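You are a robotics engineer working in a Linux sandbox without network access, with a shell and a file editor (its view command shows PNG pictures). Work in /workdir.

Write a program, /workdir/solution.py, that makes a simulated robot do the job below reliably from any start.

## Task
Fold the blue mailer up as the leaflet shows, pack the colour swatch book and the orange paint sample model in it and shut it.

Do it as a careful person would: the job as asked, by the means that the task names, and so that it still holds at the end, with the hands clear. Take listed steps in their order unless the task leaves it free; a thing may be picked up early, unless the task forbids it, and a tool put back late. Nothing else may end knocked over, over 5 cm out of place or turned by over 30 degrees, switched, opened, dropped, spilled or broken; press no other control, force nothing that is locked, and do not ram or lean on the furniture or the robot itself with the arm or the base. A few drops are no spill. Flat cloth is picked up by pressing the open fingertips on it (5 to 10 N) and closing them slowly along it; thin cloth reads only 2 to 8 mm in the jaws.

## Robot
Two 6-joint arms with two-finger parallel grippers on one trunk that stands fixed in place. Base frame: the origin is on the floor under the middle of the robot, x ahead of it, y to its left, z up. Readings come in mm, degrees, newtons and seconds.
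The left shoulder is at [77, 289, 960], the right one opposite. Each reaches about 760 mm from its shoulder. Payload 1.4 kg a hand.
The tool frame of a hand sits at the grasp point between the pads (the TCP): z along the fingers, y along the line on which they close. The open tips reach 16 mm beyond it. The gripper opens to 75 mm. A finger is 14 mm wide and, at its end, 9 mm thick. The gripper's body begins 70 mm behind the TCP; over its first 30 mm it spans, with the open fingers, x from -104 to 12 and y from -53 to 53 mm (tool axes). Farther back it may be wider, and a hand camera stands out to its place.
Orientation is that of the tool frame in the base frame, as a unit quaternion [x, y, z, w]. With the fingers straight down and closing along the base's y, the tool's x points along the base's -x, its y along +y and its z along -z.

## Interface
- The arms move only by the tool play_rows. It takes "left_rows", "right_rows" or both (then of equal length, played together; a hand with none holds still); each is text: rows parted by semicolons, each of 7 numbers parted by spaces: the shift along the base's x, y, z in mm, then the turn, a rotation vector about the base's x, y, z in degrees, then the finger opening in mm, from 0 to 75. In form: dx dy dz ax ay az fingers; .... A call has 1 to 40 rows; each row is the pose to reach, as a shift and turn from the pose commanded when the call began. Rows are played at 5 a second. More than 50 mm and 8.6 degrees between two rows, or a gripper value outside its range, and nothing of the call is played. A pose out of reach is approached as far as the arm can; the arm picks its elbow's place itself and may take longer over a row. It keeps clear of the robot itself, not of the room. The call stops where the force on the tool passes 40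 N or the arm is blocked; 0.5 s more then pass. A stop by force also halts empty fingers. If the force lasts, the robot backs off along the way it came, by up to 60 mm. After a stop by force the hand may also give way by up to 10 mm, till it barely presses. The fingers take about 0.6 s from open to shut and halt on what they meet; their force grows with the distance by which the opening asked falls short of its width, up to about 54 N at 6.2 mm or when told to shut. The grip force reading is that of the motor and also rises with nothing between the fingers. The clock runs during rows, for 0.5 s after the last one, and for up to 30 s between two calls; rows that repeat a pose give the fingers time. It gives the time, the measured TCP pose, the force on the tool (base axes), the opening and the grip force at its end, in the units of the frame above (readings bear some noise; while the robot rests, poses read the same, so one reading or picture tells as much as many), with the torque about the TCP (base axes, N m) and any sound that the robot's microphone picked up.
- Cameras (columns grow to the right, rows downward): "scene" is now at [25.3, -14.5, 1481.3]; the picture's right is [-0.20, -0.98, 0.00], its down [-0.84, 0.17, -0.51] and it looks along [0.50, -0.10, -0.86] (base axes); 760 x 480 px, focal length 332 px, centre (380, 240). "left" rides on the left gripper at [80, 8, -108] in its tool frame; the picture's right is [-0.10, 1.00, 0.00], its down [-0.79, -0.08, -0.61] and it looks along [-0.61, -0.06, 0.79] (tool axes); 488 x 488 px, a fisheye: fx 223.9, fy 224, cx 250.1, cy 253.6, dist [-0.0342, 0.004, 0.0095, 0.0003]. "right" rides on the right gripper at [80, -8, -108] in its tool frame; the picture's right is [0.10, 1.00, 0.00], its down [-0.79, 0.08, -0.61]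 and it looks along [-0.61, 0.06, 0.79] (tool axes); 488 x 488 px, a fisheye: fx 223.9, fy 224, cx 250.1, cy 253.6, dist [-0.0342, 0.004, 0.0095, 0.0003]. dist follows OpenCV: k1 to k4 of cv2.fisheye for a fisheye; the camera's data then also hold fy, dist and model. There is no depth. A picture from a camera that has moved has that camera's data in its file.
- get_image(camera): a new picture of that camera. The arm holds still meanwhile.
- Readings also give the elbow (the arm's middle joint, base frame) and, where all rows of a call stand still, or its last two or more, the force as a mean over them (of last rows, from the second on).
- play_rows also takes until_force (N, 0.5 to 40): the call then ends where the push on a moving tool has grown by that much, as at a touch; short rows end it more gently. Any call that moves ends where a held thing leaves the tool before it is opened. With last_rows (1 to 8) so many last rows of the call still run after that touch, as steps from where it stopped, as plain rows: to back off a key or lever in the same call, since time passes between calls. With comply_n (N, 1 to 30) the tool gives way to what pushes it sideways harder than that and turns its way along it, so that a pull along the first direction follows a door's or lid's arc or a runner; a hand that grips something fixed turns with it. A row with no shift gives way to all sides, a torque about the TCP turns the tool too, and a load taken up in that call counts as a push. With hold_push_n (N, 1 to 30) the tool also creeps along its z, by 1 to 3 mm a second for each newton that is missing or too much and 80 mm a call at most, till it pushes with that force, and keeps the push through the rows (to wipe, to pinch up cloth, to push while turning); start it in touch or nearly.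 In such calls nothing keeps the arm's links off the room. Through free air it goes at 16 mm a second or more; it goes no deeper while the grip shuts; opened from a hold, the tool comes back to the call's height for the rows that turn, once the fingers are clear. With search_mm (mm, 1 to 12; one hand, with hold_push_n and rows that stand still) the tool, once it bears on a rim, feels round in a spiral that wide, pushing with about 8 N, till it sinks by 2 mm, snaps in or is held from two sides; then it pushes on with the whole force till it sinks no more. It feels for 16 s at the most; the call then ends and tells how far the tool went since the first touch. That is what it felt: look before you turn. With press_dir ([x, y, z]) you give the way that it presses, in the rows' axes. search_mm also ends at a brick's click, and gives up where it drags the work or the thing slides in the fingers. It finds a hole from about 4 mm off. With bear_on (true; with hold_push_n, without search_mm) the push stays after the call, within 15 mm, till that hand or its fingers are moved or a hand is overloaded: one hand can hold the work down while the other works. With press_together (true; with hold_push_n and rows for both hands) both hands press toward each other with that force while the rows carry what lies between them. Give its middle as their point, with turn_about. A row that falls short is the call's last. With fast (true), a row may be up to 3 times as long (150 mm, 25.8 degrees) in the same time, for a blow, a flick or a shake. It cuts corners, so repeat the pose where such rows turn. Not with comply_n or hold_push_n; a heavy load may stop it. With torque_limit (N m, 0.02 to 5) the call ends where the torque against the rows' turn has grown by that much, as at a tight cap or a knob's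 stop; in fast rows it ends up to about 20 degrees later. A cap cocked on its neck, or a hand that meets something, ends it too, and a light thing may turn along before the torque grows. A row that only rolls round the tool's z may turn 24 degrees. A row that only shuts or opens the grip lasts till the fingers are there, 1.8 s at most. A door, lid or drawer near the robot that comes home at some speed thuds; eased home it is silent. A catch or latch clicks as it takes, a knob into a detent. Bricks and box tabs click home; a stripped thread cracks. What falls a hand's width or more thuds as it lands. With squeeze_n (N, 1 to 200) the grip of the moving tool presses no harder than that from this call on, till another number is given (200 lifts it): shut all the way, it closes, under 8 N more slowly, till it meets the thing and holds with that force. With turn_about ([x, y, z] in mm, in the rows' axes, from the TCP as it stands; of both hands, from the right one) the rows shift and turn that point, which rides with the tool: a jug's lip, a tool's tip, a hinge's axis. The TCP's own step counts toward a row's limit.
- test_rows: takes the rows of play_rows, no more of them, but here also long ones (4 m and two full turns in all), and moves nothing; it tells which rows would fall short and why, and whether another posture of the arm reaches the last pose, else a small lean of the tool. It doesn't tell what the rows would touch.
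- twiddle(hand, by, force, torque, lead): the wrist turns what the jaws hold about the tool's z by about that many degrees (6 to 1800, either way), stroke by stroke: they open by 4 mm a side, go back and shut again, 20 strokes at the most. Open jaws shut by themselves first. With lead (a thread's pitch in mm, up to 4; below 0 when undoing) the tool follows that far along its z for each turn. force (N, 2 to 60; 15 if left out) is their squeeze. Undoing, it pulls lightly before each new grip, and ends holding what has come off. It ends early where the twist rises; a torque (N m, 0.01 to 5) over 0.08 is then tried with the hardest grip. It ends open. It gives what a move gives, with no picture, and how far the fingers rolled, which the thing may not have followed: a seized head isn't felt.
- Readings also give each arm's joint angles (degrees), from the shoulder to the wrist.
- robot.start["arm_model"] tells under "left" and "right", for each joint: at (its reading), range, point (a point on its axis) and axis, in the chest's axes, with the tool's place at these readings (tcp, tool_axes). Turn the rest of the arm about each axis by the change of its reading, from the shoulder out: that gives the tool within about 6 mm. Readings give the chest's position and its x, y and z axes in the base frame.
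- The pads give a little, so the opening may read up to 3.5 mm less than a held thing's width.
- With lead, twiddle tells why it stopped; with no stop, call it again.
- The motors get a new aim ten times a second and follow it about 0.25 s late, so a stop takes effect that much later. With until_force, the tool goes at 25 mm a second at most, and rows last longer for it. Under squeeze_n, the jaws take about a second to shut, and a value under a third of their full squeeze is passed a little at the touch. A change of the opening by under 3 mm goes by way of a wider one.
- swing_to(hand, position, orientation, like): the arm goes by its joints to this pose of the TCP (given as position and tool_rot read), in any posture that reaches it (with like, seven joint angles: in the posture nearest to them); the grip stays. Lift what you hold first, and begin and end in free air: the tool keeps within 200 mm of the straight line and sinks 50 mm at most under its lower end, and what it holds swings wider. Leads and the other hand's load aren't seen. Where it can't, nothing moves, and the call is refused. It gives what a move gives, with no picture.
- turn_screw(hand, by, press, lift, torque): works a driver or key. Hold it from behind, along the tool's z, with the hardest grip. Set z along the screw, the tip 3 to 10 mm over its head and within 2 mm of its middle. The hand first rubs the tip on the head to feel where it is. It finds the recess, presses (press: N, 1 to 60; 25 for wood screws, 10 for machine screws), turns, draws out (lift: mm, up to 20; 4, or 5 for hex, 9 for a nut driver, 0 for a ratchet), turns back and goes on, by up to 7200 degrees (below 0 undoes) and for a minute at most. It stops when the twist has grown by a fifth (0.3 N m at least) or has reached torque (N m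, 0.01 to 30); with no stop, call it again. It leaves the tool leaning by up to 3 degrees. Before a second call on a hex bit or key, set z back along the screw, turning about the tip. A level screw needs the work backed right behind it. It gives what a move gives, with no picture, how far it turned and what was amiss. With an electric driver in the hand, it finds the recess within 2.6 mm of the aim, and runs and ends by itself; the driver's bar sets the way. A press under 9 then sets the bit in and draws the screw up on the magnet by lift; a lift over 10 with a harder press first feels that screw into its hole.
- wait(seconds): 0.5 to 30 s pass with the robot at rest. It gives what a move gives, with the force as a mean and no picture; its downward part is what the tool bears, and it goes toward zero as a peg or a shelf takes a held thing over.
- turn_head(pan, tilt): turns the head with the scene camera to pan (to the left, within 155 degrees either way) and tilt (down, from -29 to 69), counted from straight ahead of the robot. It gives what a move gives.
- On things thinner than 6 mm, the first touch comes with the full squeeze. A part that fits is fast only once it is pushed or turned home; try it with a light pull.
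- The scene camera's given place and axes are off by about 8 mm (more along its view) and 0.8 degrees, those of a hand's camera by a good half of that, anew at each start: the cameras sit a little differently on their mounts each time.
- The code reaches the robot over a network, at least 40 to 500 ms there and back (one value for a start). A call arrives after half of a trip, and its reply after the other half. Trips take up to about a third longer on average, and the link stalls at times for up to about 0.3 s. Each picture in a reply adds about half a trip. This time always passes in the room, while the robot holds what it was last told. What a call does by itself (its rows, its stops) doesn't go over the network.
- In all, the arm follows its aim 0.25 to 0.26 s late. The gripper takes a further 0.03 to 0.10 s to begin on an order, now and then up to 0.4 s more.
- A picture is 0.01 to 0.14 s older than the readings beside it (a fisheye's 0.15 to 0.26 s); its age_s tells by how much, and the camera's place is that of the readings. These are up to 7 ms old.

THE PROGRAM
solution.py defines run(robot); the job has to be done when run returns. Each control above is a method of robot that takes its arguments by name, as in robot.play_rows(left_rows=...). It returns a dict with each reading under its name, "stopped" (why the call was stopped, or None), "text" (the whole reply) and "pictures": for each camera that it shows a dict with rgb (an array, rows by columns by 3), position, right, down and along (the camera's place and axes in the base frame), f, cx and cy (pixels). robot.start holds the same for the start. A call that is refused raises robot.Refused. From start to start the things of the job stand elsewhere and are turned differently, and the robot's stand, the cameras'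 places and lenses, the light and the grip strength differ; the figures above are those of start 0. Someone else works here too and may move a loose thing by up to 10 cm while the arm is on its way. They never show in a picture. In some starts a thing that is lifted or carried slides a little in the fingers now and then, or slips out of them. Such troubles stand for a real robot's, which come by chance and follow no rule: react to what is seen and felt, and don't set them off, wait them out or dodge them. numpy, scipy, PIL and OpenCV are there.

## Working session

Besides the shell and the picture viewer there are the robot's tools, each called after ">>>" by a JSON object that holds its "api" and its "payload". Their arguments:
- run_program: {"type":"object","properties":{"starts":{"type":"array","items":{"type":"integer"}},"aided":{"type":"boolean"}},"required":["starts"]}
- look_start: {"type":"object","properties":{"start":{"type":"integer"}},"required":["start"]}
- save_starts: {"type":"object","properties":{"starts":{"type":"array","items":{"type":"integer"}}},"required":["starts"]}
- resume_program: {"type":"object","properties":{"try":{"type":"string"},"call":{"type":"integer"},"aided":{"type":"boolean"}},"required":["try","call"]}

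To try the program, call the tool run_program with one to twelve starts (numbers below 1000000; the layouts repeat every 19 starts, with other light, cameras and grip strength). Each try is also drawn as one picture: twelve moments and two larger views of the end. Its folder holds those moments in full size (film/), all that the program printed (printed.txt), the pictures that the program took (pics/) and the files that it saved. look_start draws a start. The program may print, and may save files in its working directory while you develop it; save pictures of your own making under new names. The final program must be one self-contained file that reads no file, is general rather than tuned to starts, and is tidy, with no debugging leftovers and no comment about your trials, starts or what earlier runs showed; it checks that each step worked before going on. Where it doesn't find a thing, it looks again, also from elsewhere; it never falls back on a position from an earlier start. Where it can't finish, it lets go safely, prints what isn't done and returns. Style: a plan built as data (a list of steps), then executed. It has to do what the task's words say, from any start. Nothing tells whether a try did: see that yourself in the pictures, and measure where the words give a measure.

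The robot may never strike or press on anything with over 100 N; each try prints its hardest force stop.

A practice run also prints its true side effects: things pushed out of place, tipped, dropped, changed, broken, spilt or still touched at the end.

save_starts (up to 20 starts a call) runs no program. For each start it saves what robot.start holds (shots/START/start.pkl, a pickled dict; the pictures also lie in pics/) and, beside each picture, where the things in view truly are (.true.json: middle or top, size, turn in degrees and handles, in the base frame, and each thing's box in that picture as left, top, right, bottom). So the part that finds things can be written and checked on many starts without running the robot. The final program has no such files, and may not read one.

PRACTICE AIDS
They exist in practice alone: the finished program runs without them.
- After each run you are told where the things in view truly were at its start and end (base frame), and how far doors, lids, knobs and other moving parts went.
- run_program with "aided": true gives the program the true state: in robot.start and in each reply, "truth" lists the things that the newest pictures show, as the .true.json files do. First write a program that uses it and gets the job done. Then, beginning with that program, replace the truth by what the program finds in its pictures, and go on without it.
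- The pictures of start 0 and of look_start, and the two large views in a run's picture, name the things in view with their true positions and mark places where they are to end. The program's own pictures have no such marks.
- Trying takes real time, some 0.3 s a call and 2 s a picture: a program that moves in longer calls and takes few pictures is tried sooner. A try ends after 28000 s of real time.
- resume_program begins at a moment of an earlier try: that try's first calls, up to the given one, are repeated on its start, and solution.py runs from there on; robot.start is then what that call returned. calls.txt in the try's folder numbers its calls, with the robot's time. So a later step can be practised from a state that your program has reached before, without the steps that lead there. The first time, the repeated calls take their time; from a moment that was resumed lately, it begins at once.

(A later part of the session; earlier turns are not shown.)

```bash
cd /workdir; cat ways.py
```

```text
from act import *

# ---------------------------------------------------------------- hand poses of the folds
# Poses at one side of the mailer are worked out for its left side; Way.on mirrors them.

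SCOOP = 47  # a finger at this angle slides in under a raised edge
HOLD, LID_HOLD = 13, 11  # the forces with which a hand keeps the mailer on the table
# Creases spring back to about 0.6 of the angle that they were held at, so they are bent well beyond square.
FRONT_FOLD, BACK_RAISE, BACK_FOLD, EAR_FOLD, WING_FOLD = 150, 104, 152, 146, 148
FLAP_RAISE, FLAP_FOLD, LID_TUCKED = 83, 120, 66
UPRIGHT = 94
BACKSTOP_OFF = vec(0, -50, 40)
OFF_LID = 6  # a hand in the mailer leans this far from the lid
LID_BACK = -12  # this takes the wing out of the way of the hand at the back ear
WALL_LOW = 70  # walls that lean out this far lift their ears clear of the rising side
GRIP = {'front': 25, 'lid': 87, 'flap': 28}  # how far from the crease the fingertips hold
WALL_GRIP, LID_GRIP, FLAP_GRIP = GRIP.values()


def straddle(hinge, inside, lean, gap, press=0):
    """One fingertip on the card inside a crease, the other one beyond the panel's edge."""
    return hinge.way(-inside, CARD / 2 + hinge.corner, 90 + lean, gap, press, pad=1)


def handle_ways(hinge):
    return [straddle(hinge, 9, -2, 75), straddle(hinge, 9, -2, 75).but(55 * Z), straddle(hinge, 5, 38, 56),
            hinge.way(hinge.width + 12, 4, SCOOP, 40, pad=-1), hinge.way(hinge.width + 14, 30, SCOOP, 40, pad=-1),
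            hinge.grip(SCOOP, hinge.width - 20)]


def hinges(name, hand, along, slants, angles=None):
    """Ways to hold a panel toward the hand's own side, leaning to that side, with the gripper's body off the table."""
    return [Hinge(name, -along * SIGN[hand], -slant * SIGN[hand], flip, angles)
            for slant in slants for flip in (1, -1) if slant * SIGN[hand] * flip > -25]


def lid_hinges(hand, back, flat=True):
    """Ways to pinch the lid over the flap's corner, clear of the wing."""
    return [Hinge('lid', -along * SIGN[hand], -slant * SIGN[hand], -SIGN[hand], {'back': back})
            for along, slant in ((36, 32), (36, 42), (54, 64), (54, 75))[:4 if flat else 2]]


def flap_hinges(hand):
    return [Hinge('flap', -25 * SIGN[hand], -slant * SIGN[hand], -SIGN[hand], {'back': 88}) for slant in (32, 45)]


def presser(hinge, press=0):
    """Shut fingers that reach over the front wall and keep the base down."""
    return hinge.way(-38, CARD / 2 + hinge.corner, 70, 0, press).but(-.5 * hinge.origin[0] * X)


def under_flap(toward, angle):
    """A finger that raises the back wall, the lid and the flap as one, by the flap's edge."""
    point = (-48, np.interp(angle, [0, 90], [232, 214]))
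    way = touching(panel_frames({'back': angle}), 'flap', point, leaning(toward, 50))
    return way.but(max(9 - way.at[2], 0) * Z)


def behind_ear(end, wall, angle):
    """A finger that folds an ear in, while the hand keeps clear of the lid's wing and of the other ear."""
    if end == 'front':
        height, axes = -78, leaning(np.interp(angle, [20, 70, 100, 144], [192, 220, 220, 208]), 52, 210)
    else:
        toward = np.interp(angle, [0, 45, 80, 115, 146], [200, 222, 238, 252, 257])
        height, axes = 82, leaning(toward, np.interp(angle, [0, 45, 80, 115, 146], [54, 53, 44, 35, 32]))
    name = f'left {end} ear'
    return touching(panel_frames({end: wall, name: angle}), name, (-122, height), axes)


def at_side(x, z, tilt, gap=0, forward=1, pad=0):
    return Way(vec(x, -12, z), spin(29 * forward * X) @ leaning(180, tilt), gap, 0, pad)


def under_side(angle):
    """A finger that raises the side's three panels as one."""
    return at_side(-88.3 - 100 * cos(angle) - 4 * sin(angle), 100 * sin(angle) - 4 * cos(angle),
                   np.interp(angle, [30, 90], [48, 20]), forward=np.interp(angle, [30, 80], [0, 1]))


def rolling(angle):
    """One finger rolls the inner wall over, while the other one stays outside the outer wall."""
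    x, z = -85 + 42 * sin(angle) - 2 * cos(angle), 61 + 42 * cos(angle) + 2 * sin(angle)
    outer = np.interp(angle, [115, 160], [-108, -91])
    return at_side(x, z, np.interp(angle, [0, 90], [20, 0]), 0 if angle < 40 else x - outer, pad=-1)


def ear_ways(end):
    return [behind_ear(end, 87, angle) for angle in (-15, 60, EAR_FOLD)] + [behind_ear(end, 87, -15).but(vec(-35, 0, 25))]


def side_ways(side):
    return [way.on(side) for way in (*ear_ways('front'), at_side(-235, 10, 48, forward=0), under_side(60), under_side(90))]


def roll_ways(side):
    ways = [under_side(25).but(-30 * X), under_side(60), under_side(90), *map(rolling, (45, 90, 178)), at_side(-85, 90, 0)]
    return [way.on(side) for way in ways]


def behind_wing(angles, angle):
    axes = leaning(np.interp(angle, [20, 155], [182, 240]), 52)
    return touching(panel_frames({**angles, 'left wing': angle}), 'left wing', (-118, 172), axes)


def over_lid(option, tilt, at, gap, front, press=0):
    """Fingers that close from the front to the back; at is the tip of the front (1) or the rear one (-1)."""
    slant, flip = option
    turn = spin(tilt * X)
    return Way(at + turn @ Z * 6.7 * abs(sin(slant)), turn @ leaning(180, slant, 90 * flip), gap, press, -front * flip)


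def astride(option, back, lid, flap, spare=0):
    """One fingertip on the flap and one on the lid: the gap between them sets the angle of the flap."""
    frames, tilt = panel_frames({'back': back, 'lid': lid, 'flap': flap}), np.clip(back + lid - 124, -8, 30)
    front, normal = into(frames['flap'], (0, 250, -CARD / 2)), frames['lid'][:3, 2]
    gap = (into(frames['lid'], (0, 212, -CARD / 2)) - front) @ normal / (spin(tilt * X) @ Y @ normal)
    return over_lid(option, tilt, front, min(gap + spare, 75), 1)


def shutting(option, lid, press=0, gap=75):
    """The rear fingertip on the lid, the front one clear of the front wall."""
    return over_lid(option, -4, into(panel_frames({'back': 90, 'lid': lid})['lid'], (0, 184, -CARD / 2)), gap, -1, press)


def backstop(option, press=0):
    """Shut fingers that stand on the table before the front wall."""
    toward, turn = option
    return Way(vec(0, -54.5 - 6.9 * abs(cos(toward)), .6), leaning(toward, 48, toward + turn), 0, press)


def overlook(hand, middle, frames):
    """The pose, in the base frame, from which a hand's camera sees the table round a point."""
    top = max(into(matrix, PANELS[name].corners)[:, 2].max() for name, matrix in frames.items())
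    reach = middle[:2] - arm_root(hand)[:2]
    heading = np.arctan2(reach[1], reach[0]) / RAD
    at = arm_root(hand)[:2] + unit(reach) * np.clip(np.linalg.norm(reach) - 40, 300, 450)
    return Way(vec(*at, max(TABLE + 130, top + 25)), leaning(heading + 180, 15, heading + 90), 75)


def item_grip(option, at, yaw, gap=0):
    """Fingers across a thing that lies along the azimuth yaw, leaning toward the camera's side and across the thing."""
    slant, turn, roll = option
    axes = spin(Z * yaw) @ spin(roll * X) @ leaning(turn, slant, turn - 90)
    return Way(at + (6.7 * abs(sin(slant)) + max(gap, 40) / 2 * abs(sin(roll))) * Z, axes, gap)


def reach_room(hand, places, ways):
    """For each place of the mailer, the least room that the poses leave to the arm's limits."""
    turns = Rotation.from_euler('z', places[:, 2:], degrees=True).as_matrix()[:, None]
    tips = at_places(places, vec(*[way.tip for way in ways]))
    return solve_joints(hand, tips, turns @ vec(*[way.axes for way in ways]))[1].min(1)


class Need(NamedTuple):
    """Poses that a hand has to reach, in one of several ways."""
    hand: str
    ways: object
    options: list = (None,)
    limit: object = None  # the room that anything else leaves, for an option and the places

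    def rooms(self, places):
        rooms = np.array([reach_room(self.hand, places, self.ways(option)) for option in self.options])
        return np.minimum(rooms, [self.limit(option, places) for option in self.options]) if self.limit else rooms

    def best(self, place):
        return self.options[self.rooms(place[None]).argmax()]


class Grip(NamedTuple):
    """A pinch by which a hand can carry the mailer."""
    hand: str
    hinge: Hinge
    angle: float
    radius: float

    @property
    def way(self):
        return self.hinge.grip(self.angle, self.radius)

    @property
    def entry(self):
        return self.way.but(back=self.hinge.depth(self.radius) + 26)


def plan_move(here, grips, held, hold, needs, crowding, renew):
    """The cheapest way to a place at which the needs are met, by carrying the mailer and changing grip.

    held is the number of the present grip and hold the need of the grip to end with; either may be None.
    With renew, the present grip will not do for that.
    Gives the way as pairs of a grip's number (or None) and a place, and the room left at its end.
    """
    spans = [here[k] + 15 * np.arange(min(-((here[k] - low) // 15), 0), max((high - here[k]) // 15, 0) + 1)
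             for k, (low, high) in enumerate(((290, 545), (-75, 380)))] + [here[2] + np.arange(0, 360, 10)]
    places = np.stack(np.meshgrid(*spans, indexing='ij'), -1)
    cells, places = np.arange(places[..., 0].size).reshape(places.shape[:3]), places.reshape(-1, 3)
    start, crowded, count = abs(places - here).sum(1).argmin(), crowding(places), len(places)
    usable = np.flatnonzero(crowded < crowded[start] + 45)
    links = [(cells[:-1], cells[1:], .3), (cells[:, :-1], cells[:, 1:], .3), (cells, np.roll(cells, 1, 2), .5)]

    def spread(rooms, chosen):
        full = np.full(count, -99.)
        full[chosen] = rooms
        return full

    work, chosen = np.full(count, 99.), usable
    for need in needs:
        work = np.minimum(work, spread(need.rooms(places[chosen]).max(0), chosen))
        chosen = np.flatnonzero(work >= min(work.max(), 10) - 30)
    rooms, edges = np.full((len(grips) + 1, count), -99.), []
    rooms[-1] = -99 if hold else work
    for number, grip in enumerate(grips):
        carrying = spread(reach_room(grip.hand, places[usable], [grip.way]), usable)
        carrying[start] = max(carrying[start], 1.1) if number == held else carrying[start]
        strain, able = .15 * np.maximum(10 - carrying, 0) + .04 * crowded, np.flatnonzero(carrying > 1)
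        for a, b, cost in links:
            a, b = (ends[(carrying[a] > 1) & (carrying[b] > 1)] for ends in (a, b))
            edges.append((a + number * count, b + number * count, cost + (strain[a] + strain[b]) / 2))
        entering = np.minimum(reach_room(grip.hand, places[able], [grip.entry]), carrying[able])
        doors = able[entering > -1]
        edges.append((doors + number * count, doors + len(grips) * count, 5 + np.maximum(8 - entering[entering > -1], 0)))
        if hold and hold.hand == grip.hand and (not renew if number == held else grip.hinge in hold.options):
            holding = reach_room(grip.hand, places[chosen], hold.ways(grip.hinge))
            rooms[number] = np.minimum(work, spread(holding, chosen))
    a, b, cost = map(np.concatenate, zip(*edges))
    effort, before = dijkstra(coo_matrix((cost, (a, b)), (rooms.size, rooms.size)), directed=False,
                              indices=start + count * (len(grips) if held is None else held), return_predecessors=True)
    route = [(effort + (np.maximum(15 - rooms, 0) + 3 * np.maximum(6 - rooms, 0) + .4 * crowded).ravel()).argmin()]
    while before[route[0]] >= 0:
        route.insert(0, before[route[0]])
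    return [(node // count if node // count < len(grips) else None, places[node % count]) for node in route], rooms.flat[route[-1]]


class Push(NamedTuple):
    """A push on the edge of the flat blank, by shut fingers that slide on the table."""
    point: np.ndarray
    azimuth: float
    length: float

    def way(self, option, run, press=0):
        slant, lean, turn = option
        axes = spin(Z * self.azimuth) @ spin(slant * X) @ spin(lean * Y) @ leaning(turn, 0)
        return Way(self.point + spin(Z * self.azimuth) @ vec(run, 0, 6.7 * abs(sin(slant)) - CARD / 2), axes, 0, press)

    def outcome(self, places):
        """Where it leaves the blank, which turns as far as friction spread over its whole face lets it."""
        lever, heading, turn = self.point - BLANK_MIDDLE, spin(Z * self.azimuth) @ X, 0
        for _ in range(10):
            turned = spin(Z * turn) @ lever
            turn += np.cross(turned, heading)[2] / (BLANK_RADIUS ** 2 + lever @ lever) * self.length / 10 / RAD
        shift = self.point + self.length * heading - spin(Z * turn) @ self.point
        return np.c_[at_places(places, shift[None])[:, 0, :2], places[:, 2] + turn]

    def need(self, hand, site):
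        def ways(option):
            return [self.way(option, -RUN_UP).but(55 * Z), self.way(option, -RUN_UP), self.way(option, self.length + 10)]

        def limit(option, places):
            tips = at_places(places, vec(*[way.tip for way in ways(option)]))
            hull = at_places(places, np.concatenate([HAND_BODY @ way.axes.T + way.tip for way in ways(option)[1:]]))
            return np.min([tips[..., 0].min(1) - site.front - 8, site.back - hull[..., 0].max(1),
                           abs(tips[..., :2] - site.tray).max(2).min(1) - TRAY_HALF], 0) / 2

        return Need(hand, ways, list(itertools.product((0, -20, 20, -38, 38), (0, -12, 12), (0, 180))), limit)


BLANK_MIDDLE, BLANK_RADIUS, RUN_UP = vec(0, 53, 0), 135, 16
PUSHES = [Push(vec(s * x, y, 0), 90 + s * (azimuth - 90), length)
          for x, y, azimuth in ((185, 47, 270), (185, -47, 90), (213.5, 28, 180), (213.5, -28, 180), (72, 232, 180),
                                (40, 269, 270), (25, -112, 90), (70, -112, 90), (128, 175, 180), (131, -77, 180))
          for s in (1, -1) for length in (30, 65, 110)]


def plan_push(here, worth, site):
    """The first of up to three pushes that take the flat blank to a place of more worth, or None."""
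    places, costs, firsts, best = here[None], np.zeros(1), None, (worth(here[None])[0], None)
    for _ in range(3):
        rooms = np.array([np.max([push.need(hand, site).rooms(places) for hand in HANDS], (0, 1)) for push in PUSHES])
        number, source = np.nonzero(rooms > 1)
        if not len(source):
            break
        places = np.array([push.outcome(places) for push in PUSHES])[number, source]
        costs = costs[source] + 1.5 + .2 * np.maximum(8 - rooms[number, source], 0) + .03 * site.crowding({}, places)
        firsts, values = number if firsts is None else firsts[source], worth(places) - costs
        kept = np.argsort(-values)[:40]
        places, costs, firsts = places[kept], costs[kept], firsts[kept]
        best = max(best, (values.max(), PUSHES[firsts[0]]), key=lambda pair: pair[0])
    return best[1]


def front_need(hand, site):
    return Need(hand, lambda hinge: handle_ways(hinge) + [hinge.grip(90, 40)], hinges('front', hand, 55, (-30, -15, 0, 15, 30)),
                lambda hinge, places: site.support(places, hinge.way(hinge.width + 8, 0, 0, 0)))


def wall_need(hand, *angles, rise=0):
    """To hold the front wall at these angles, and to lift the mailer at the first one."""
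    return Need(hand, lambda hinge: [hinge.grip(angle, WALL_GRIP) for angle in angles] +
                [hinge.grip(angles[0], WALL_GRIP).but(rise * Z)], hinges('front', hand, 55, (20, 32)))


def by_lid(hinge, back, lid, press=0):
    """The pinch on the lid, with the back wall and the lid at these angles."""
    return hinge.at({'back': back}).grip(lid, LID_GRIP, 0, press)


def lid_need(hand, *angles, flat=True, rise=0, least=0):
    """To hold the lid with the back wall and the lid at these pairs of angles, and to lift the mailer at the first."""
    return Need(hand, lambda hinge: [by_lid(hinge, *pair) for pair in angles] + [by_lid(hinge, *angles[0]).but(rise * Z)],
                [hinge for hinge in lid_hinges(hand, 88, flat) if abs(hinge.slant) > least])


def back_needs(hand):
    def pusher(toward):
        ways = [under_flap(toward, angle) for angle in (0, 45, 90, BACK_RAISE)]
        return [way.on(OTHER[hand]) for way in (*ways, ways[0].but(-50 * X + 30 * Z))]

    return [wall_need(hand, 45, WALL_LOW, rise=100),
            Need(hand, lambda hinge: [presser(hinge), presser(hinge).but(70 * Z)], hinges('front', hand, 55, (0,))),
            Need(OTHER[hand], pusher, (160, 175, 190)),
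            Need(OTHER[hand], lambda hinge: [Grip('', hinge, 0, LID_GRIP).entry], lid_hinges(OTHER[hand], 50))]


def back_ear_needs(side):
    return [lid_need(OTHER[side], (76, 0), (87, LID_BACK)), Need(side, lambda _: [way.on(side) for way in ear_ways('back')])]


def side_needs(side, second):
    hold = lid_need(OTHER[side], (88, 0), rise=70) if second else wall_need(OTHER[side], WALL_LOW, 89, rise=65)
    return [hold, Need(side, lambda _: side_ways(side))]


def roll_needs(side):
    return [lid_need(OTHER[side], (76, 0), (UPRIGHT, 0), least=40), Need(side, lambda _: roll_ways(side))]


def wing_needs(side, angles):
    return [lid_need(OTHER[side], (88, 0), flat=False),
            Need(side, lambda _: [behind_wing(angles, angle).but(out * X).on(side)
                                  for angle, out in ((-20, -45), (-20, 0), (60, 0), (WING_FOLD, 0))])]


def pack_need(hand, middle, yaw, rest):
    """To pick a thing up, clear of the mailer, and to set it down in it. Options are the grips for both."""
    def picks(option):
        return [item_grip(option[0], middle + (up - TABLE) * Z, yaw) for up in (-4, 70)]

    def limit(option, places):
        pick = picks(option)[0]
        hull = (HAND_BODY @ pick.axes.T + pick.tip)[:, :2] - places[:, None, :2]
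        c, s = cos(places[:, 2:]), sin(places[:, 2:])
        beside = np.maximum(abs(c * hull[..., 0] + s * hull[..., 1]) - 130, abs(c * hull[..., 1] - s * hull[..., 0] - 5) - 60)
        room = np.minimum((beside.min(1) - 15) / 2, reach_room(hand, np.zeros((1, 3)), picks(option)))
        return np.minimum(room, 20) - abs(option[0][0]) / 8 - abs(option[0][2]) / 2

    options = [((slant, a, roll), (slant, b, OFF_LID))
               for slant in (-8, 0, 15, 30) for a in (0, 180) for b in (0, 180) for roll in (0, 8, -8, 14, -14, 20, -20)]
    options.sort(key=lambda option: (reach_room(hand, np.zeros((1, 3)), picks(option))[0] < 3, abs(option[0][2])))
    return Need(hand, lambda option: [item_grip(option[1], rest + shift, 0) for shift in (0, vec(0, -35, 85))], options[:12], limit)


def flap_need(hand):
    return Need(hand, lambda hinge: [hinge.grip(angle, FLAP_GRIP) for angle in (0, 45, FLAP_RAISE)] +
                [hinge.grip(55, FLAP_GRIP).but(back=55)], flap_hinges(hand))


def tuck_need(hand):
    def ways(option):
        poses = [astride(option, 88, *pair) for pair in ((0, 45), (0, FLAP_FOLD), (30, FLAP_FOLD), (LID_TUCKED, FLAP_FOLD))]
        return [way.on(hand) for way in (*poses, poses[0].but(35 * Z), shutting(option, 70), shutting(option, 90))]

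    return Need(hand, ways, [(slant * flip, flip) for slant in (-10, 0, 10, 20, 30) for flip in (1, -1)],
                lambda option, places: np.full(len(places), 25 - abs(option[0] - 10 * option[1]) / 3))


def backstop_need(hand, site):
    return Need(hand, lambda option: [backstop(option).but(shift).on(hand) for shift in (0, BACKSTOP_OFF)],
                [(265, 0), (265, 180), (245, 180), (225, 180), (285, 0)],
                lambda option, places: site.support(places, backstop(option)))
```

```bash
cd /workdir; cat geo.py; cat tr.py sh.py ev.py ed.py
```

```text
import copy
import itertools
from contextlib import suppress
from typing import NamedTuple

import cv2
import numpy as np
from scipy import ndimage
from scipy.optimize import least_squares
from scipy.sparse import coo_matrix
from scipy.sparse.csgraph import dijkstra
from scipy.spatial.transform import Rotation

# ---------------------------------------------------------------- geometry (mm, degrees, newtons)

X, Y, Z = np.eye(3)
RAD = np.pi / 180


def vec(*values):
    return np.array(values, float)


def cos(degrees):
    return np.cos(degrees * RAD)


def sin(degrees):
    return np.sin(degrees * RAD)


def unit(v):
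    return v / (np.linalg.norm(v, axis=-1, keepdims=True) + 1e-12)


def wrap(degrees):
    return (degrees + 180) % 360 - 180


def spin(rotation_vector):
    """The matrix of a rotation vector given in degrees."""
    return Rotation.from_rotvec(np.asarray(rotation_vector) * RAD).as_matrix()


def rotvec(matrix):
    return Rotation.from_matrix(matrix).as_rotvec() / RAD


def frame(axes, origin):
    matrix = np.eye(4)
    matrix[:3, :3], matrix[:3, 3] = axes, origin
    return matrix


def into(matrix, points):
    """Points of a frame, in the coordinates of its parent."""
    return np.asarray(points, float) @ matrix[:3, :3].T + matrix[:3, 3]


def out_of(matrix, points):
    return (points - matrix[:3, 3]) @ matrix[:3, :3]


def steps(start, end, *sizes):
    """Even steps from start (left out) to end."""
    return np.linspace(start, end, int(np.max(abs(end - start) / vec(*sizes))) + 2)[1:]


def inside(points, polygon):
    a, b = polygon, np.roll(polygon, -1, 0)
    x, y = points[:, :1], points[:, 1:2]
    cut = a[:, 0] + (y - a[:, 1]) * (b[:, 0] - a[:, 0]) / (b[:, 1] - a[:, 1] + 1e-12)
    return (((a[:, 1] > y) != (b[:, 1] > y)) & (x < cut)).sum(1) % 2 == 1


def polygon_distance(points, polygon):
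    """Distance of points in space from a polygon that lies in the plane z = 0."""
    edge, offset = np.roll(polygon, -1, 0) - polygon, points[:, None, :2] - polygon
    share = np.clip((offset * edge).sum(-1) / (edge * edge).sum(-1), 0, 1)
    beside = np.linalg.norm(offset - share[..., None] * edge, axis=-1).min(1)
    return np.hypot(np.where(inside(points, polygon), 0, beside), points[:, 2])


# ---------------------------------------------------------------- the arms
# A hand's pose is the point between its fingertips and its tool axes.

LEFT, RIGHT = HANDS = 'left', 'right'
SIGN = {LEFT: 1, RIGHT: -1}
OTHER = {LEFT: RIGHT, RIGHT: LEFT}
TIP = 16
DOWN = np.diag([-1., 1, -1])
WRIST = vec(-44, 0, -182.3)
UPPER_ARM, FOREARM, WRIST_LINK, ELBOW_BEND = 264, 252.24, 74, 13.77
JOINT_RANGE = vec([-148, 173], [-88, 118], [2, 175], [-88, 88], [2, 178], [-118, 118])
JOINT_STIFFNESS = vec(80, 80, 80, 10, 10, 10) * 1000 * RAD ** 2  # N mm per square degree
STAND_FRONT, STAND_TOP = 155, 880


def arm_root(hand):
    return vec(60, 300 * SIGN[hand], 960)


def arm_links(hand, q):
    """Shoulder, elbow, forearm's end and wrist of an arm with the joint angles q."""
    heading = -SIGN[hand] * q[..., 0]
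    out = np.stack([cos(heading), sin(heading), 0 * heading], -1)
    points = [arm_root(hand) + 20 * out]
    for length, pitch in ((UPPER_ARM, q[..., 1]), (FOREARM, q[..., 1] + q[..., 2] - ELBOW_BEND),
                          (WRIST_LINK, q[..., 1:4].sum(-1))):
        points.append(points[-1] + length * (sin(pitch)[..., None] * out + cos(pitch)[..., None] * Z))
    return points


def hand_pose(hand, q):
    s = SIGN[hand]
    axes = Rotation.from_euler('ZYX', [-s * q[0], q[1:4].sum() - 180, s * (q[4] - 90)], degrees=True).as_matrix()
    axes = axes @ spin(Z * s * q[5]) @ DOWN
    return arm_links(hand, q)[-1] - axes @ WRIST, axes


def solve_joints(hand, tip, axes):
    """Joint angles for poses, and the room (about in degrees) that they leave to the arm's limits."""
    s, wrist = SIGN[hand], tip + axes @ WRIST
    reach = wrist - arm_root(hand)
    heading = np.arctan2(reach[..., 1], reach[..., 0])
    c, n, m = np.cos(heading)[..., None], np.sin(heading)[..., None], axes @ DOWN
    ahead, across = c * m[..., 0, :] + n * m[..., 1, :], c * m[..., 1, :] - n * m[..., 0, :]
    pitch = np.arctan2(ahead[..., 2], m[..., 2, 2]) + np.pi
    r = np.hypot(reach[..., 0], reach[..., 1]) - 20 - WRIST_LINK * np.sin(pitch)
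    z = reach[..., 2] - WRIST_LINK * np.cos(pitch)
    stretch = (r * r + z * z - UPPER_ARM ** 2 - FOREARM ** 2) / (2 * UPPER_ARM * FOREARM)
    bend = np.arccos(np.clip(stretch, -1, 1))
    shoulder = np.arctan2(r, z) - np.arctan2(FOREARM * np.sin(bend), UPPER_ARM + FOREARM * np.cos(bend))
    elbow = bend + ELBOW_BEND * RAD
    q = np.stack([-s * heading, shoulder, elbow, pitch - shoulder - elbow,
                  np.pi / 2 - s * np.arcsin(np.clip(across[..., 2], -1, 1)),
                  s * np.arctan2(across[..., 0], across[..., 1])], -1) / RAD
    room = np.minimum(q - JOINT_RANGE[:, 0], JOINT_RANGE[:, 1] - q).min(-1)
    room = np.minimum(room, .7 * (q[..., 2] - 32) - 200 * np.maximum(stretch - 1, 0))
    links, camera = arm_links(hand, q), tip + axes @ vec(80, 0, -136)
    upper, offset = unit(links[1] - links[0]), camera - links[0]
    offset = offset - upper * np.maximum((offset * upper).sum(-1, keepdims=True), 0)
    room = np.minimum(room, (np.linalg.norm(offset, axis=-1) - 74) / 2.5)
    for point, radius in ((wrist, 58), (links[2], 58), (camera, 40), (tip + axes @ vec(-90, 0, -101), 55)):
        gap = np.hypot(np.maximum(point[..., 0] - STAND_FRONT, 0), np.maximum(point[..., 2] - STAND_TOP, 0))
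        room = np.minimum(room, (gap - radius) / 2.5)
    return q, room


def jacobian(hand, q, offset):
    """Shift of a point of the tool, and its turn, for a degree of each joint."""
    tip, axes = hand_pose(hand, q)
    moved = [hand_pose(hand, q + step) for step in .01 * np.eye(6)]
    return 100 * np.array([np.r_[t + a @ offset - tip - axes @ offset, rotvec(a @ axes.T)] for t, a in moved]).T


def lattice(spans, pitch):
    return vec(*itertools.product(*[np.linspace(a, b, int(np.ceil(abs(b - a) / pitch)) + 1) for a, b in spans]))


def finger_points(gap, pitch=4):
    """Points of both fingers, in the tool's axes from between the tips."""
    slices = []
    for side, back in itertools.product((1, -1), np.arange(0, 86, pitch)):
        thickness = np.interp(back, [0, 27, 58, 86], [2.5, 7.3, 20, 16])
        width = np.interp(back, [0, 56, 86], [6.6, 45, 60])
        slices.append(lattice([(-width, 6.9), (side * gap / 2, side * (gap / 2 + thickness)), (-back, -back)], pitch))
    return np.concatenate(slices)


HAND_PARTS = [lattice(part, 28) for part in (  # the gripper's body, the wrist and the camera
    [(-104, 12), (-53, 53), (-86, -116)], [(-80, -8), (-36, 36), (-116, -220)], [(12, 104), (-22, 22), (-110, -150)])]
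HAND_BODY = np.concatenate(HAND_PARTS)


def arm_parts(hand, q, gap):
    """The parts of an arm from the fingers up, each as points whose hull holds it."""
    (tip, axes), links, ball = hand_pose(hand, q), arm_links(hand, q), 60 * unit(lattice([(-1, 1)] * 3, 1))
    fingers = finger_points(gap, 12)
    parts = [fingers[side * fingers[:, 1] >= 0] for side in (1, -1)] + HAND_PARTS
    return [part @ axes.T + tip for part in parts] + [np.r_[a + ball, b + ball] for a, b in zip(links, links[1:])]


def tool_axes(along, closing):
    along = unit(along)
    closing = unit(closing - along * (along @ closing))
    return np.c_[np.cross(closing, along), closing, along]


def leaning(toward, tilt, closing=None):
    """Fingers down, the hand leaning toward an azimuth; closing is the azimuth of its y axis when upright."""
    closing = toward if closing is None else closing
    return spin(tilt * vec(-sin(toward), cos(toward), 0)) @ spin(Z * (closing - 90)) @ DOWN


class Way(NamedTuple):
    """A pose of a hand, as a rule in the mailer's frame."""
    at: np.ndarray
    axes: np.ndarray
    gap: float = 0    # the opening of the fingers
    press: float = 0  # the force with which it bears down
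    pad: int = 0      # 0: `at` lies between the fingertips; +1 or -1: at the tip on that side of the tool's y

    def but(self, shift=(0, 0, 0), back=0, **changes):
        return self._replace(at=self.at + shift - back * self.axes[:, 2], **changes)

    @property
    def tip(self):
        return self.at - self.axes[:, 1] * self.pad * self.gap / 2

    def on(self, side):
        """The pose, worked out for the mailer's left side, for either side."""
        flip = vec(SIGN[side], 1, 1)
        return self._replace(at=self.at * flip, axes=self.axes * flip[:, None] * vec(1, SIGN[side], 1),
                             pad=self.pad * SIGN[side])


# ---------------------------------------------------------------- the mailer
# Its frame lies in the middle of the base: x to the right, y toward the lid, z up from the card's middle plane.

TABLE, CARD = 740, 2.5


def place_frame(place, height=TABLE + CARD / 2):
    """The frame of a thing on the table; a place is its x, y and yaw."""
    return frame(spin(Z * place[2]), vec(*place[:2], height))


def at_places(places, points):
    """For each place of the mailer, these points of its frame in the base frame."""
    turns = Rotation.from_euler('z', places[:, 2:], degrees=True).as_matrix()
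    return points @ turns.transpose(0, 2, 1) + np.c_[places[:, :2], np.full(len(places), TABLE)][:, None]


class Panel(NamedTuple):
    parent: str
    crease: np.ndarray   # a point of the crease, in the flat blank
    outward: np.ndarray  # the direction from the crease into the panel
    outline: np.ndarray

    @property
    def corners(self):
        return np.pad(self.outline, ((0, 0), (0, 1)))


def mailer_panels():
    def both(*half):
        return np.r_[vec(*half), vec(*half)[::-1] * (-1, 1)]

    panels = {
        'base': Panel('', 0 * X, 0 * X, both((88.3, -51.5), (88.3, 51.5))),
        'front': Panel('base', -51.5 * Y, -Y, both((.1, -102), (7, -105), (10, -112.3), (85, -112.3), (85, -51.5))),
        'back': Panel('base', 51.5 * Y, Y, both((85, 51.5), (85, 112.4))),
        'lid': Panel('back', 112.4 * Y, Y, both((77, 112.4), (77, 212))),
        'flap': Panel('lid', 212 * Y, Y, both((72, 212), (72, 252), (67, 264), (55, 269)))}
    ear = vec((85, 54), (127, 54), (131, 58), (131, 96), (105, 109), (85, 112))
    for side in HANDS:
        for name, parent, crease, outline in (
                ('front ear', 'front', 85, ear * (1, -1)),
                ('back ear', 'back', 85, ear),
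                ('outer', 'base', 88.3, vec((88.3, -52), (149.4, -52), (149.4, 52), (88.3, 52))),
                ('top', side + ' outer', 149.4, vec((149.4, -49), (156.3, -48.5), (156.3, 48.5), (149.4, 49))),
                ('inner', side + ' top', 156.3, vec((156.3, -48.5), (213.5, -45.5), (213.5, -11), (216.5, -9),
                                                    (216.5, 9), (213.5, 11), (213.5, 45.5), (156.3, 48.5))),
                ('wing', 'lid', 77, vec((77, 113.5), (85, 114.5), (97, 120), (113, 135), (128, 160), (128, 189),
                                        (77, 208)))):
            s = -SIGN[side]
            panels[f'{side} {name}'] = Panel(parent, s * crease * X, s * X, outline * (s, 1))
    return panels


PANELS = mailer_panels()
CREASES = list(PANELS)[1:]


def panel_frames(angles):
    """For each panel, the frame that takes the flat blank to where that panel stands."""
    frames = {'base': np.eye(4)}
    for name in CREASES:
        panel = PANELS[name]
        axes = spin(np.cross(panel.outward, Z) * angles.get(name, 0))
        frames[name] = frames[panel.parent] @ frame(axes, panel.crease - axes @ panel.crease)
    return frames


def card_distance(points, frames):
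    return np.min([polygon_distance(out_of(matrix, points), PANELS[name].outline) for name, matrix in frames.items()], 0)


def touching(frames, name, point, axes):
    """The pose in which shut fingers just touch the outer face of a panel, their tip at a point of the blank."""
    matrix = frames[name]
    tip = into(matrix, vec(*point, 0))
    fingers = out_of(matrix, SHUT_FINGERS @ axes.T + tip)
    depth = fingers[inside(fingers, PANELS[name].outline), 2].max(initial=2)
    return Way(tip - matrix[:3, 2] * (depth + CARD / 2), axes)


SHUT_FINGERS = finger_points(0)


class Hinge:
    """Poses of a hand that points at a crease, with its fingers closing across the card."""

    def __init__(self, name, along, slant=0, flip=1, angles=None):
        panel = PANELS[name]
        parent = panel_frames(angles or {})[panel.parent] if panel.parent != 'base' else np.eye(4)
        line = np.abs(np.cross(panel.outward, Z))
        self.name, self.along, self.slant, self.flip, self.angles = name, along, slant, flip, angles or {}
        self.origin = into(parent, panel.crease + along * line)
        self.out, self.up, self.line = (parent[:3, :3] @ v for v in (panel.outward, Z, line))
        self.width = np.sort((panel.outline - panel.crease[:2]) @ panel.outward[:2])[-4 if 'inner' in name else -1]
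        self.corner = 6.7 * abs(sin(slant))  # how far the corner of a slanted fingertip leads its middle

    def __eq__(self, other):
        return all(getattr(self, key) == getattr(other, key) for key in ('name', 'along', 'slant', 'flip'))

    def at(self, angles):
        """The same hold, with the creases at other angles."""
        return Hinge(self.name, self.along, self.slant, self.flip, angles)

    def depth(self, radius):
        """How far fingers that pinch at this radius have to draw back to be free of the panel."""
        if self.name == 'lid':  # the fingers come in over the flap's corner or over a wing
            return ((72 if abs(self.slant) < 50 else 120) + 10 - abs(self.along)) / sin(abs(self.slant))
        return (self.width - radius) / cos(self.slant)

    def way(self, out, up, angle, gap, press=0, pad=0):
        """pad +1 places the finger on the side of the panel's inner face, -1 the other one."""
        radial, normal = cos(angle) * self.out + sin(angle) * self.up, cos(angle) * self.up - sin(angle) * self.out
        axes = tool_axes(-cos(self.slant) * radial - sin(self.slant) * self.line, self.flip * normal)
        return Way(self.origin + out * self.out + up * self.up, axes, gap, press, self.flip * pad)

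    def grip(self, angle, radius, gap=0, press=0):
        return self.way(radius * cos(angle), radius * sin(angle), angle, gap, press)
"""tr.py RUN/START a b : the truth call by call"""
import pickle,sys
from dev import *
run=sys.argv[1].replace('/','_start'); a,b=map(int,sys.argv[2:4]); L=pickle.load(open(f'runs/{run}/log.pkl','rb')); T={}; said={}
M=pickle.load(open(f'runs/{run}/looks.pkl','rb'))
for n,(c,k,r) in enumerate(L,1):
    for t in r.get('truth') or []: T[t['name'].replace('blue mailer ','')]=t
    if a<=n<=b:
        m=T['blue mailer']; p=vec(*m['centre'][:2],m['yaw']); ang={s:T[v]['now'] for s,v in TRUE.items() if v in T}
        l=[l for l in M if l['n']<=n and 'post' in l][-1]; B=Belief(); B.mean=l['post']
        out=f'{n} {c[:4]} {ints(p)} t{m["tilt"]}'
        for h in HANDS:
            if h+'_rows' in k or k.get('hand')==h:
                ax=Rotation.from_quat(r[h+'_tool_rot']).as_matrix(); q=solve_joints(h,r[h+'_position']+TIP*ax[:,2],ax)[0]+B.offsets(h); tip,ax=hand_pose(h,q)
                out+=f' {h[0]}[{ints(out_of(place_frame(p),tip))}] op{r[h+"_opening"]:.0f} F[{ints(spin(-Z*p[2])@r[h+"_force"])}]'
        ch={s:v for s,v in ang.items() if abs(v-said.get(s,0))>2}; said.update(ch)
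        print(out,'|',' '.join(f'{SHORT[s]}={v:.0f}' for s,v in ch.items()))
"""sh.py RUN:n,n ... : pictures with the fit"""
from ev import *
ims=[]
for arg in sys.argv[1:]:
    run,ns=arg.split(':'); run=run.replace('/','_start')
    for l in load(run):
        if str(l['n']) in ns.split(','):
            if os.environ.get('T'): b=belief(l); v=mkview(l,b); b=b.fitted(v,b.mean)
            elif 'post' in l: b=prior(l); v=mkview(l,b); b.mean=l['post']; b.share=l['share']
            else: b=prior(l); b.doubt(b.PLACE,vec(2,2,1)); b.doubt(np.arange(4,21),np.where(abs(b.mean[4:21])>10,3,1)); v=mkview(l,b); b=b.seen(v)
            im=draw(l,b,v); cv2.putText(im,f"{run[9:]} {l['n']} {step_of(run,l['n'])} {b.share:.2f}",(4,16),0,.5,(255,255,0),1); ims.append(im)
mont(ims,3)
"""ev.py RUN... : tracking from the saved priors, without the truth"""
import sys,time
from pk import *
def prior(l):
    b=Belief(); b.mean,b.cov,b.mount,b.nominal=l['mean'].copy(),l['cov'].copy(),l['mount'],l['nominal']
    if l['cam'] in HANDS: b.assume(b.POSTURE[l['cam']],0,b.POSTURE_SPREAD)
    return b
def mkview(l,b):
    v=View(l['cam'],l['pic']); parts=[]
    for h in HANDS:
        r=l['reading']; ax=Rotation.from_quat(r[h+'_tool_rot']).as_matrix(); q=solve_joints(h,r[h+'_position']+TIP*ax[:,2],ax)[0]+b.offsets(h)
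        parts+=arm_parts(h,q,max(r[h+'_opening'],0))[:3 if h==l['cam'] else None]
    v.hide(b.camera(v)[0],parts); return v
def truth(l):
    m=l['truth']['blue mailer']; return vec(*m['centre'][:2],m['yaw']),{k:l['truth'][v]['now'] for k,v in TRUE.items() if v in l['truth']},m['tilt']
def errs(b,l):
    p,a,t=truth(l); d=b.pose[:2,:2].T@(p[:2]-b.place[:2]); return vec(*d,wrap(p[2]-b.place[2])),{k:a[k]-b.angles[k] for k in a}
def draw(l,b,v,zoom=None):
    im=l['pic']['rgb'].copy(); im[v.hidden>0]=im[v.hidden>0]*.6+(60,0,0); cam=b.camera(v)[0]; k=1; o=vec(0,0)
    if l['cam']=='scene':
        o=np.clip(v.project(cam,b.mean[:3]+50*Z)-122,0,(760-244,480-244)).astype(int); k=2; im=cv2.resize(im[o[1]:o[1]+244,o[0]:o[0]+244],None,fx=2,fy=2,interpolation=cv2.INTER_CUBIC)
    ed,rows,miss,found,inv=b.measure(v,2.5)
    for p,pl,f,m,i in zip((v.project(cam,ed.point)-o+.5)*k-.5,ed.plain,found,miss,inv):
        if i: cv2.circle(im,tuple(int(x) for x in p),1,((0,255,0) if pl else (0,255,255)) if f and abs(m)<1.5 else ((255,0,0) if pl else (255,0,255)),-1)
    return im
if __name__=='__main__':
  for run in sys.argv[1:]:
    print('#',run); t=time.time()
    for l in load(run):
        b=prior(l); b.doubt(b.PLACE,vec(2,2,1)); b.doubt(np.arange(4,21),np.where(abs(b.mean[4:21])>10,3,1))
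        e0,a0=errs(b,l); v=mkview(l,b); b=b.seen(v); e,a=errs(b,l); step=step_of(run,l['n'])
        if b.share<.7 or abs(e).max()>5 or max(abs(x) for k,x in a.items() if 'ear' not in k or 'ear' in step)>6 or os.environ.get('A'):
            print(l['n'],step,l['cam'],'%.2f'%b.share,'t%d'%truth(l)[2],f'[{ints(e0)}]->[{ints(e)}]',' '.join(f'{SHORT[k]}:{a0[k]:.0f}>{a[k]:.0f}' for k in a if abs(a[k])>5 or abs(a0[k])>12),flush=True)
    print('t',round(time.time()-t))
def sub(f,*pairs):
    s=open(f).read()
    for a,b in pairs:
        assert s.count(a)==1,(f,s.count(a),a[:60]); s=s.replace(a,b)
    open(f,'w').write(s)
def cut(f,a,b,new):
    s=open(f).read(); i=s.index(a); j=s.index(b,i) if b else len(s); open(f,'w').write(s[:i]+new+s[j:])
```

```bash
cd /workdir; set -f; ./lg 041 95,97,98 '== left wing' | cut -c1-150
```

```text
# 041_start95
628 == left wing err[10 8 y-1] | 
637 look left 0.78 [-3 -1 -1] lt~54/86 li~135/93
638 pinch l[-25 56 191] F[0 1 2] op2 err[9 3 y0] | 
641 flap held l[-26 26 165] F[0 -1 6] op2 err[13 -8 y-1] z4 t3 | fl=88
645 look left 0.72 [-1 6 -4] lt~55/86 li~134/93 rt~63/82
645 -- flap err[13 -1 y-2] | fl=50
647 look scene 0.83 [0] F~101/85
647 == flap err[12 0 y-1] | 
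650 look right 0.90 [1 -1 -2] F~101/85
655 backstop r[1 -56 4] F[1 -6 13] op0 err[13 5 y-1] | 
657 look left 0.78 [0 -5 0] F~101/85
659 fold 55 l[0 60 183] F[2 1 2] op52 err[14 3 y0] | fl=58
660 fold 68 l[1 56 178] F[2 1 2] op57 err[14 3 y0] | fl=63
661 fold 81 l[1 51 170] F[1 1 3] op54 err[14 3 y0] | lid=3 fl=74
662 fold 94 l[0 46 164] F[1 0 3] op48 err[14 3 y0] | fl=83
663 fold 107 l[0 43 159] F[1 0 5] op41 err[14 3 y0] | fl=93
664 fold 120 l[0 43 146] F[-1 -1 5] op35 err[14 3 y0] | fl=117
665 look left 0.66 [1 3 -1]
665 looked l[1 46 144] F[-1 -1 5] op35 err[13 4 y-1] | 
666 arc 14 l[3 28 129] F[4 1 3] op41 err[13 5 y-1] | lid=8 fl=126
667 arc 22 l[3 19 125] F[3 2 2] op44 err[13 4 y0] | B=91 lid=12
668 arc 29 l[3 10 121] F[-1 2 3] op45 err[13 4 y0] | lid=19 fl=120
669 arc 36 l[3 -1 112] F[2 2 3] op42 err[13 4 y0] | lid=32
670 backstop r[1 -56 3] F[0 -5 14] op0 err[13 4 y0] | 
TROUBLE ['shut:692', 'tuck:669', 'break_lid:663']
lid: the left camera does not find the mailer where it should be
673 BEFORE err[13 4 y0] | F=85 B=91 lid=32 fl=121 lfe=89 lbe=89 lo=90 lt=86 li=93 lw=86 rfe=89 rbe=89 ro=90 rt=82 ri=97 rw=90
679 look scene 0.80 [0] F~99/85 lid~28/17 fl~125/73
679 AFTER err[13 -2 y-1] | F=85 B=91 lid=17 fl=73 lfe=89 lbe=89 lo=90 lt=86 li=93 lw=86 rfe=89 rbe=89 ro=90 rt=82 ri=97 rw=90 at 425 86 -40 site 242 7
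680 look scene 0.83 [0] F~101/85 fl~126/73 rw~74/90
TROUBLE ['shut:692', 'tuck:669', 'break_lid:651']
lid: the right camera does not find the mailer where it should be
682 BEFORE err[12 -2 y-1] | F=85 B=91 lid=17 fl=73 lfe=89 lbe=89 lo=90 lt=86 li=93 lw=86 rfe=89 rbe=89 ro=90 rt=82 ri=97 rw=90
688 look scene 0.85 [0] F~101/85 fl~126/73 rw~73/90
688 AFTER err[12 -2 y-1] | F=85 B=91 lid=17 fl=73 lfe=89 lbe=89 lo=90 lt=86 li=93 lw=86 rfe=89 rbe=89 ro=90 rt=82 ri=97 rw=90 at 425 86 -40 site 242 7
689 look scene 0.85 [0] F~101/85 fl~126/73 rw~73/90
TROUBLE ['shut:692', 'tuck:669', 'break_lid:651']
lid: the right camera does not find the mailer where it should be
691 BEFORE err[13 -2 y-1] | F=85 B=91 lid=17 fl=73 lfe=89 lbe=89 lo=90 lt=86 li=93 lw=86 rfe=89 rbe=89 ro=90 rt=82 ri=97 rw=90
697 look scene 0.85 [0] F~101/85 fl~126/73 rw~73/90
697 AFTER err[12 -2 y-1] | F=85 B=91 lid=17 fl=73 lfe=89 lbe=89 lo=90 lt=86 li=93 lw=86 rfe=89 rbe=89 ro=90 rt=82 ri=97 rw=90 at 425 86 -40 site 242 7
698 look scene 0.84 [0] F~101/85 fl~126/73 rw~73/90
TROUBLE ['shut:692', 'tuck:669', 'break_lid:651']
lid: the right camera does not find the mailer where it should be
700 BEFORE err[12 -2 y-1] | F=85 B=91 lid=17 fl=73 lfe=89 lbe=89 lo=90 lt=86 li=93 lw=86 rfe=89 rbe=89 ro=90 rt=82 ri=97 rw=90
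706 look scene 0.85 [0] F~101/85 fl~126/73 rw~72/90
706 AFTER err[12 -2 y-1] | F=85 B=91 lid=17 fl=73 lfe=89 lbe=89 lo=90 lt=86 li=93 lw=86 rfe=89 rbe=89 ro=90 rt=82 ri=97 rw=90 at 425 86 -40 site 242 7
707 look scene 0.84 [0] F~100/85 fl~126/73 rw~72/90
TROUBLE ['shut:692', 'tuck:669', 'break_lid:651']
lid: the right camera does not find the mailer where it should be
709 == lid err[12 -2 y-1] | 
GAVE UP lid
715 END err[12 -2 y-1] | F=85 B=91 lid=17 fl=73 lfe=89 lbe=89 lo=90 lt=86 li=93 lw=86 rfe=89 rbe=89 ro=90 rt=82 ri=97 rw=90 col[6 -4 10 y-179 t0] ora[
t 1425.6 {}
marks survey:1 front wall:17 back wall:70 back wall upright:102 lback ear:113 lfront ear:136 louter wall:165 linner wall:184 rback ear:222 rfront ear:
# 041_start97
551 == left wing err[-4 7 y0] | 
559 look right 0.75 [5 -3 0] lt~53/84 li~135/95
560 pinch r[27 60 192] F[0 0 0] op2 err[-4 -1 y2] | 
562 flap held r[25 30 166] F[0 -1 5] op2 err[-9 3 y3] | fl=82
566 look right 0.66 [-3 0 -6] lt~53/84 li~135/95
566 -- flap err[-9 1 y3] | fl=46
568 look scene 0.80 [0] lt~52/84 li~136/95
568 == flap err[-9 0 y1] | 
571 look left 0.83 [-3 -2 -2] lt~51/84 li~137/95
576 backstop l[0 -56 4] F[-1 -3 10] op0 err[-10 5 y0] | 
578 look right 0.72 [3 -3 1] lt~51/84 li~137/95
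580 fold 54 r[-1 67 187] F[-4 0 1] op51 err[-8 4 y0] | 
581 fold 67 r[-1 62 182] F[-5 1 3] op56 err[-8 4 y0] | fl=56
582 fold 80 r[-1 57 176] F[0 0 1] op54 err[-8 4 y0] | fl=63
583 fold 93 r[-1 51 168] F[0 1 3] op48 err[-8 4 y0] | fl=75
584 fold 107 r[-1 48 161] F[1 0 4] op40 err[-8 4 y0] | fl=86
585 fold 120 r[-1 46 150] F[4 0 3] op35 err[-8 3 y0] | fl=108
586 look right 0.83 [0 -2 6] lt~51/84 li~137/95
586 looked r[-1 44 156] F[4 0 3] op35 err[-7 1 y0] | 
587 arc 12 r[-5 28 140] F[-3 0 5] op36 err[-7 1 y0] | lid=10 fl=124
588 arc 20 r[-4 16 128] F[5 1 3] op40 err[-7 2 y0] | B=91 fl=130
589 arc 28 r[-5 11 123] F[-1 1 5] op42 err[-7 1 y0] | lid=14
590 arc 36 r[-5 2 118] F[3 2 4] op42 err[-7 1 y0] | lid=22
591 backstop l[3 -59 4] F[0 -3 12] op0 err[-7 1 y0] | 
594 look right 0.67 [1 7 -1] lt~51/84 li~137/95
594 looked r[-3 9 116] F[1 3 5] op42 err[-4 5 y1] | 
595 arc 30 r[-2 3 118] F[0 2 4] op42 err[-3 1 y2] | fl=126
596 arc 37 r[-1 -5 114] F[-1 2 3] op42 err[-1 -4 y1] | lid=29
597 arc 45 r[-1 -12 106] F[3 2 3] op42 err[-1 -4 y1] | lid=38
598 arc 53 r[-1 -17 99] F[-3 -2 5] op42 err[-1 -4 y1] | lid=46
599 arc 60 r[-1 -20 89] F[6 2 5] op42 err[-1 -4 y1] | lid=54
600 arc 68 r[-1 -20 80] F[5 2 6] op44 err[-1 -4 y1] | lid=62
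TROUBLE ['shut:692', 'tuck:675', 'look:67']
lid: the right camera does not find the mailer where it should be
601 BEFORE err[-1 -4 y1] | F=83 B=91 lid=62 fl=128 lfe=90 lbe=89 lo=90 lt=84 li=95 lw=88 rfe=89 rbe=90 ro=90 rt=82 ri=97 rw=89
611 look scene 0.76 [0] lid~59/28
611 AFTER err[13 3 y-179] | F=83 B=91 lid=28 fl=64 lfe=90 lbe=89 lo=90 lt=84 li=95 lw=87 rfe=89 rbe=90 ro=90 rt=82 ri=97 rw=89 at 475 -43 -151 site 20
612 look scene 0.79 [0] lid~58/28
614 look right 0.62 [-2 -3 -3] lid~57/33 fl~103/64
616 fold 101 r[5 -13 106] F[0 0 3] op52 err[14 -20 y178] | lid=50 fl=81
617 fold 110 r[5 -15 105] F[0 1 4] op46 err[15 -22 y178] | fl=91
618 fold 120 r[6 -14 103] F[-1 1 10] op44 err[15 -22 y178] | fl=104
TROUBLE ['shut:692', 'tuck:672', 'pinch_ridge:634']
lid: the right camera does not find the mailer where it should be
619 BEFORE err[15 -22 y178] | F=83 B=91 lid=53 fl=104 lfe=90 lbe=89 lo=90 lt=84 li=95 lw=88 rfe=89 rbe=90 ro=90 rt=82 ri=97 rw=89
625 look scene 0.82 [0] lid~84/32
625 AFTER err[12 1 y-180] | F=83 B=91 lid=32 fl=74 lfe=90 lbe=89 lo=90 lt=84 li=95 lw=86 rfe=89 rbe=90 ro=90 rt=82 ri=97 rw=89 at 488 -63 -154 site 20
626 look scene 0.83 [0] lid~84/32 rw~16/89
626 == lid err[12 1 y-180] | 
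629 END err[12 1 y-180] | F=83 B=91 lid=32 fl=74 lfe=90 lbe=89 lo=90 lt=84 li=95 lw=86 rfe=89 rbe=90 ro=90 rt=82 ri=97 rw=89 col[0 0 10 y-2 t0] ora[6 
t 1186.4 {}
marks survey:1 front wall:17 back wall:91 back wall upright:126 lback ear:136 lfront ear:159 louter wall:190 linner wall:209 rback ear:249 rfront ear:
# 041_start98
463 == left wing err[-1 -5 y1] | 
470 look left 0.87 [-3 -6 0] lt~73/82
471 pinch l[-25 55 189] F[0 -1 0] op2 err[-2 -8 y0] | 
474 flap held l[-23 26 166] F[0 -1 6] op2 err[-1 -4 y-1] | lid=5 fl=82
478 look left 0.71 [4 2 -8] lt~72/82
478 -- flap err[3 -3 y-1] | lid=1 fl=46
480 == flap err[-4 -4 y0] | 
488 backstop r[1 -56 4] F[0 -4 13] op0 err[-4 2 y1] | 
492 fold 53 l[-1 62 184] F[0 0 3] op51 err[-4 0 y1] | fl=52
493 fold 66 l[0 56 179] F[1 1 2] op56 err[-4 0 y1] | fl=60
494 fold 80 l[0 52 171] F[1 1 3] op53 err[-4 0 y1] | fl=71
495 fold 93 l[0 46 164] F[1 1 4] op49 err[-4 0 y1] | lid=4 fl=82
496 fold 107 l[0 44 157] F[-1 -1 4] op41 err[-4 0 y1] | fl=96
497 fold 120 l[-1 45 146] F[-1 0 4] op35 err[-4 0 y1] | fl=117
498 looked l[0 42 146] F[-1 0 4] op35 err[-4 -2 y1] | 
499 arc 10 l[3 30 131] F[1 2 4] op36 err[-4 -2 y1] | lid=8 fl=130
500 arc 18 l[3 18 128] F[-2 0 0] op39 err[-3 -2 y1] | B=91 fl=127
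501 arc 27 l[4 11 121] F[1 3 4] op45 err[-3 -2 y1] | lid=13
503 arc 36 l[4 4 114] F[2 2 5] op42 err[-3 -2 y0] | lid=20 fl=129
504 backstop r[1 -58 7] F[0 -1 1] op0 err[-3 -2 y0] | 
508 look left 0.63 [-2 5 1]
508 looked l[3 8 115] F[1 2 4] op42 err[-6 -2 y0] | 
509 arc 30 l[2 0 116] F[-3 0 4] op42 err[-7 -10 y0] | fl=126
510 arc 38 l[2 -6 112] F[0 1 3] op42 err[-7 -10 y0] | lid=28
511 arc 45 l[2 -12 103] F[1 0 5] op42 err[-7 -10 y0] | lid=37
513 arc 53 l[1 -14 95] F[1 -1 4] op42 err[-7 -10 y0] | lid=45
514 arc 60 l[1 -19 86] F[0 -1 4] op42 err[-7 -10 y0] | lid=53
515 arc 68 l[1 -18 77] F[2 -1 5] op47 err[-7 -9 y0] | lid=59
516 look left 0.65 [2 5 -1]
516 looked l[3 -13 76] F[2 -1 5] op47 err[-4 -4 y0] | fl=131
517 turned l[4 -22 89] F[-2 1 6] op45 err[-5 -8 y1] | fl=122
518 opened l[2 -46 86] F[2 2 3] op75 err[-6 -21 y6] | fl=78
519 down 82 l[1 -54 79] F[0 1 2] op75 err[-7 -26 y8] | lid=72
520 down 90 l[1 -56 74] F[-1 1 7] op75 err[-7 -26 y8] | lid=78 fl=62
522 shut l[1 -56 71] F[0 0 10] op75 err[-7 -26 y8] | lid=82 fl=47
526 -- lid err[-7 -26 y8] | lid=51 fl=68
532 fold 71 l[0 -34 116] F[0 0 0] op64 err[-4 -3 y1] | 
533 fold 83 l[0 -31 109] F[1 -1 2] op60 err[-4 -3 y1] | fl=78
534 fold 95 l[1 -28 103] F[0 -1 1] op55 err[-4 0 y1] | lid=54 fl=84
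535 fold 108 l[2 -22 99] F[1 -1 1] op48 err[-3 10 y1] | 
536 fold 120 l[1 -17 95] F[0 -1 0] op42 err[-4 15 y0] | lid=60
TROUBLE ['shut:692', 'tuck:672', 'pinch_ridge:634']
lid: the left camera does not find the mailer where it should be
537 BEFORE err[-4 15 y0] | F=83 B=91 lid=60 fl=87 lfe=89 lbe=90 lo=90 lt=83 li=96 lw=88 rfe=89 rbe=89 ro=90 rt=81 ri=98 rw=89
545 look scene 0.79 [0] rw~23/89
545 AFTER err[-6 -1 y0] | F=83 B=91 lid=51 fl=78 lfe=89 lbe=90 lo=90 lt=83 li=96 lw=88 rfe=89 rbe=89 ro=90 rt=81 ri=98 rw=89 at 418 167 -26 site 238 6
546 look scene 0.80 [0] rw~28/89
546 == lid err[-6 -1 y0] | 
549 END err[-6 -1 y0] | F=83 B=91 lid=51 fl=78 lfe=89 lbe=90 lo=90 lt=83 li=96 lw=88 rfe=89 rbe=89 ro=90 rt=81 ri=98 rw=89 col[-1 -4 10 y1 t0] ora[-4 
t 1184.2 {'roll_side:507': 3, 'roll_side:509': 3}
marks survey:1 front wall:16 back wall:77 back wall upright:110 lback ear:121 lfront ear:144 louter wall:174 linner wall:193 rback ear:229 rfront ear:
23:29
```

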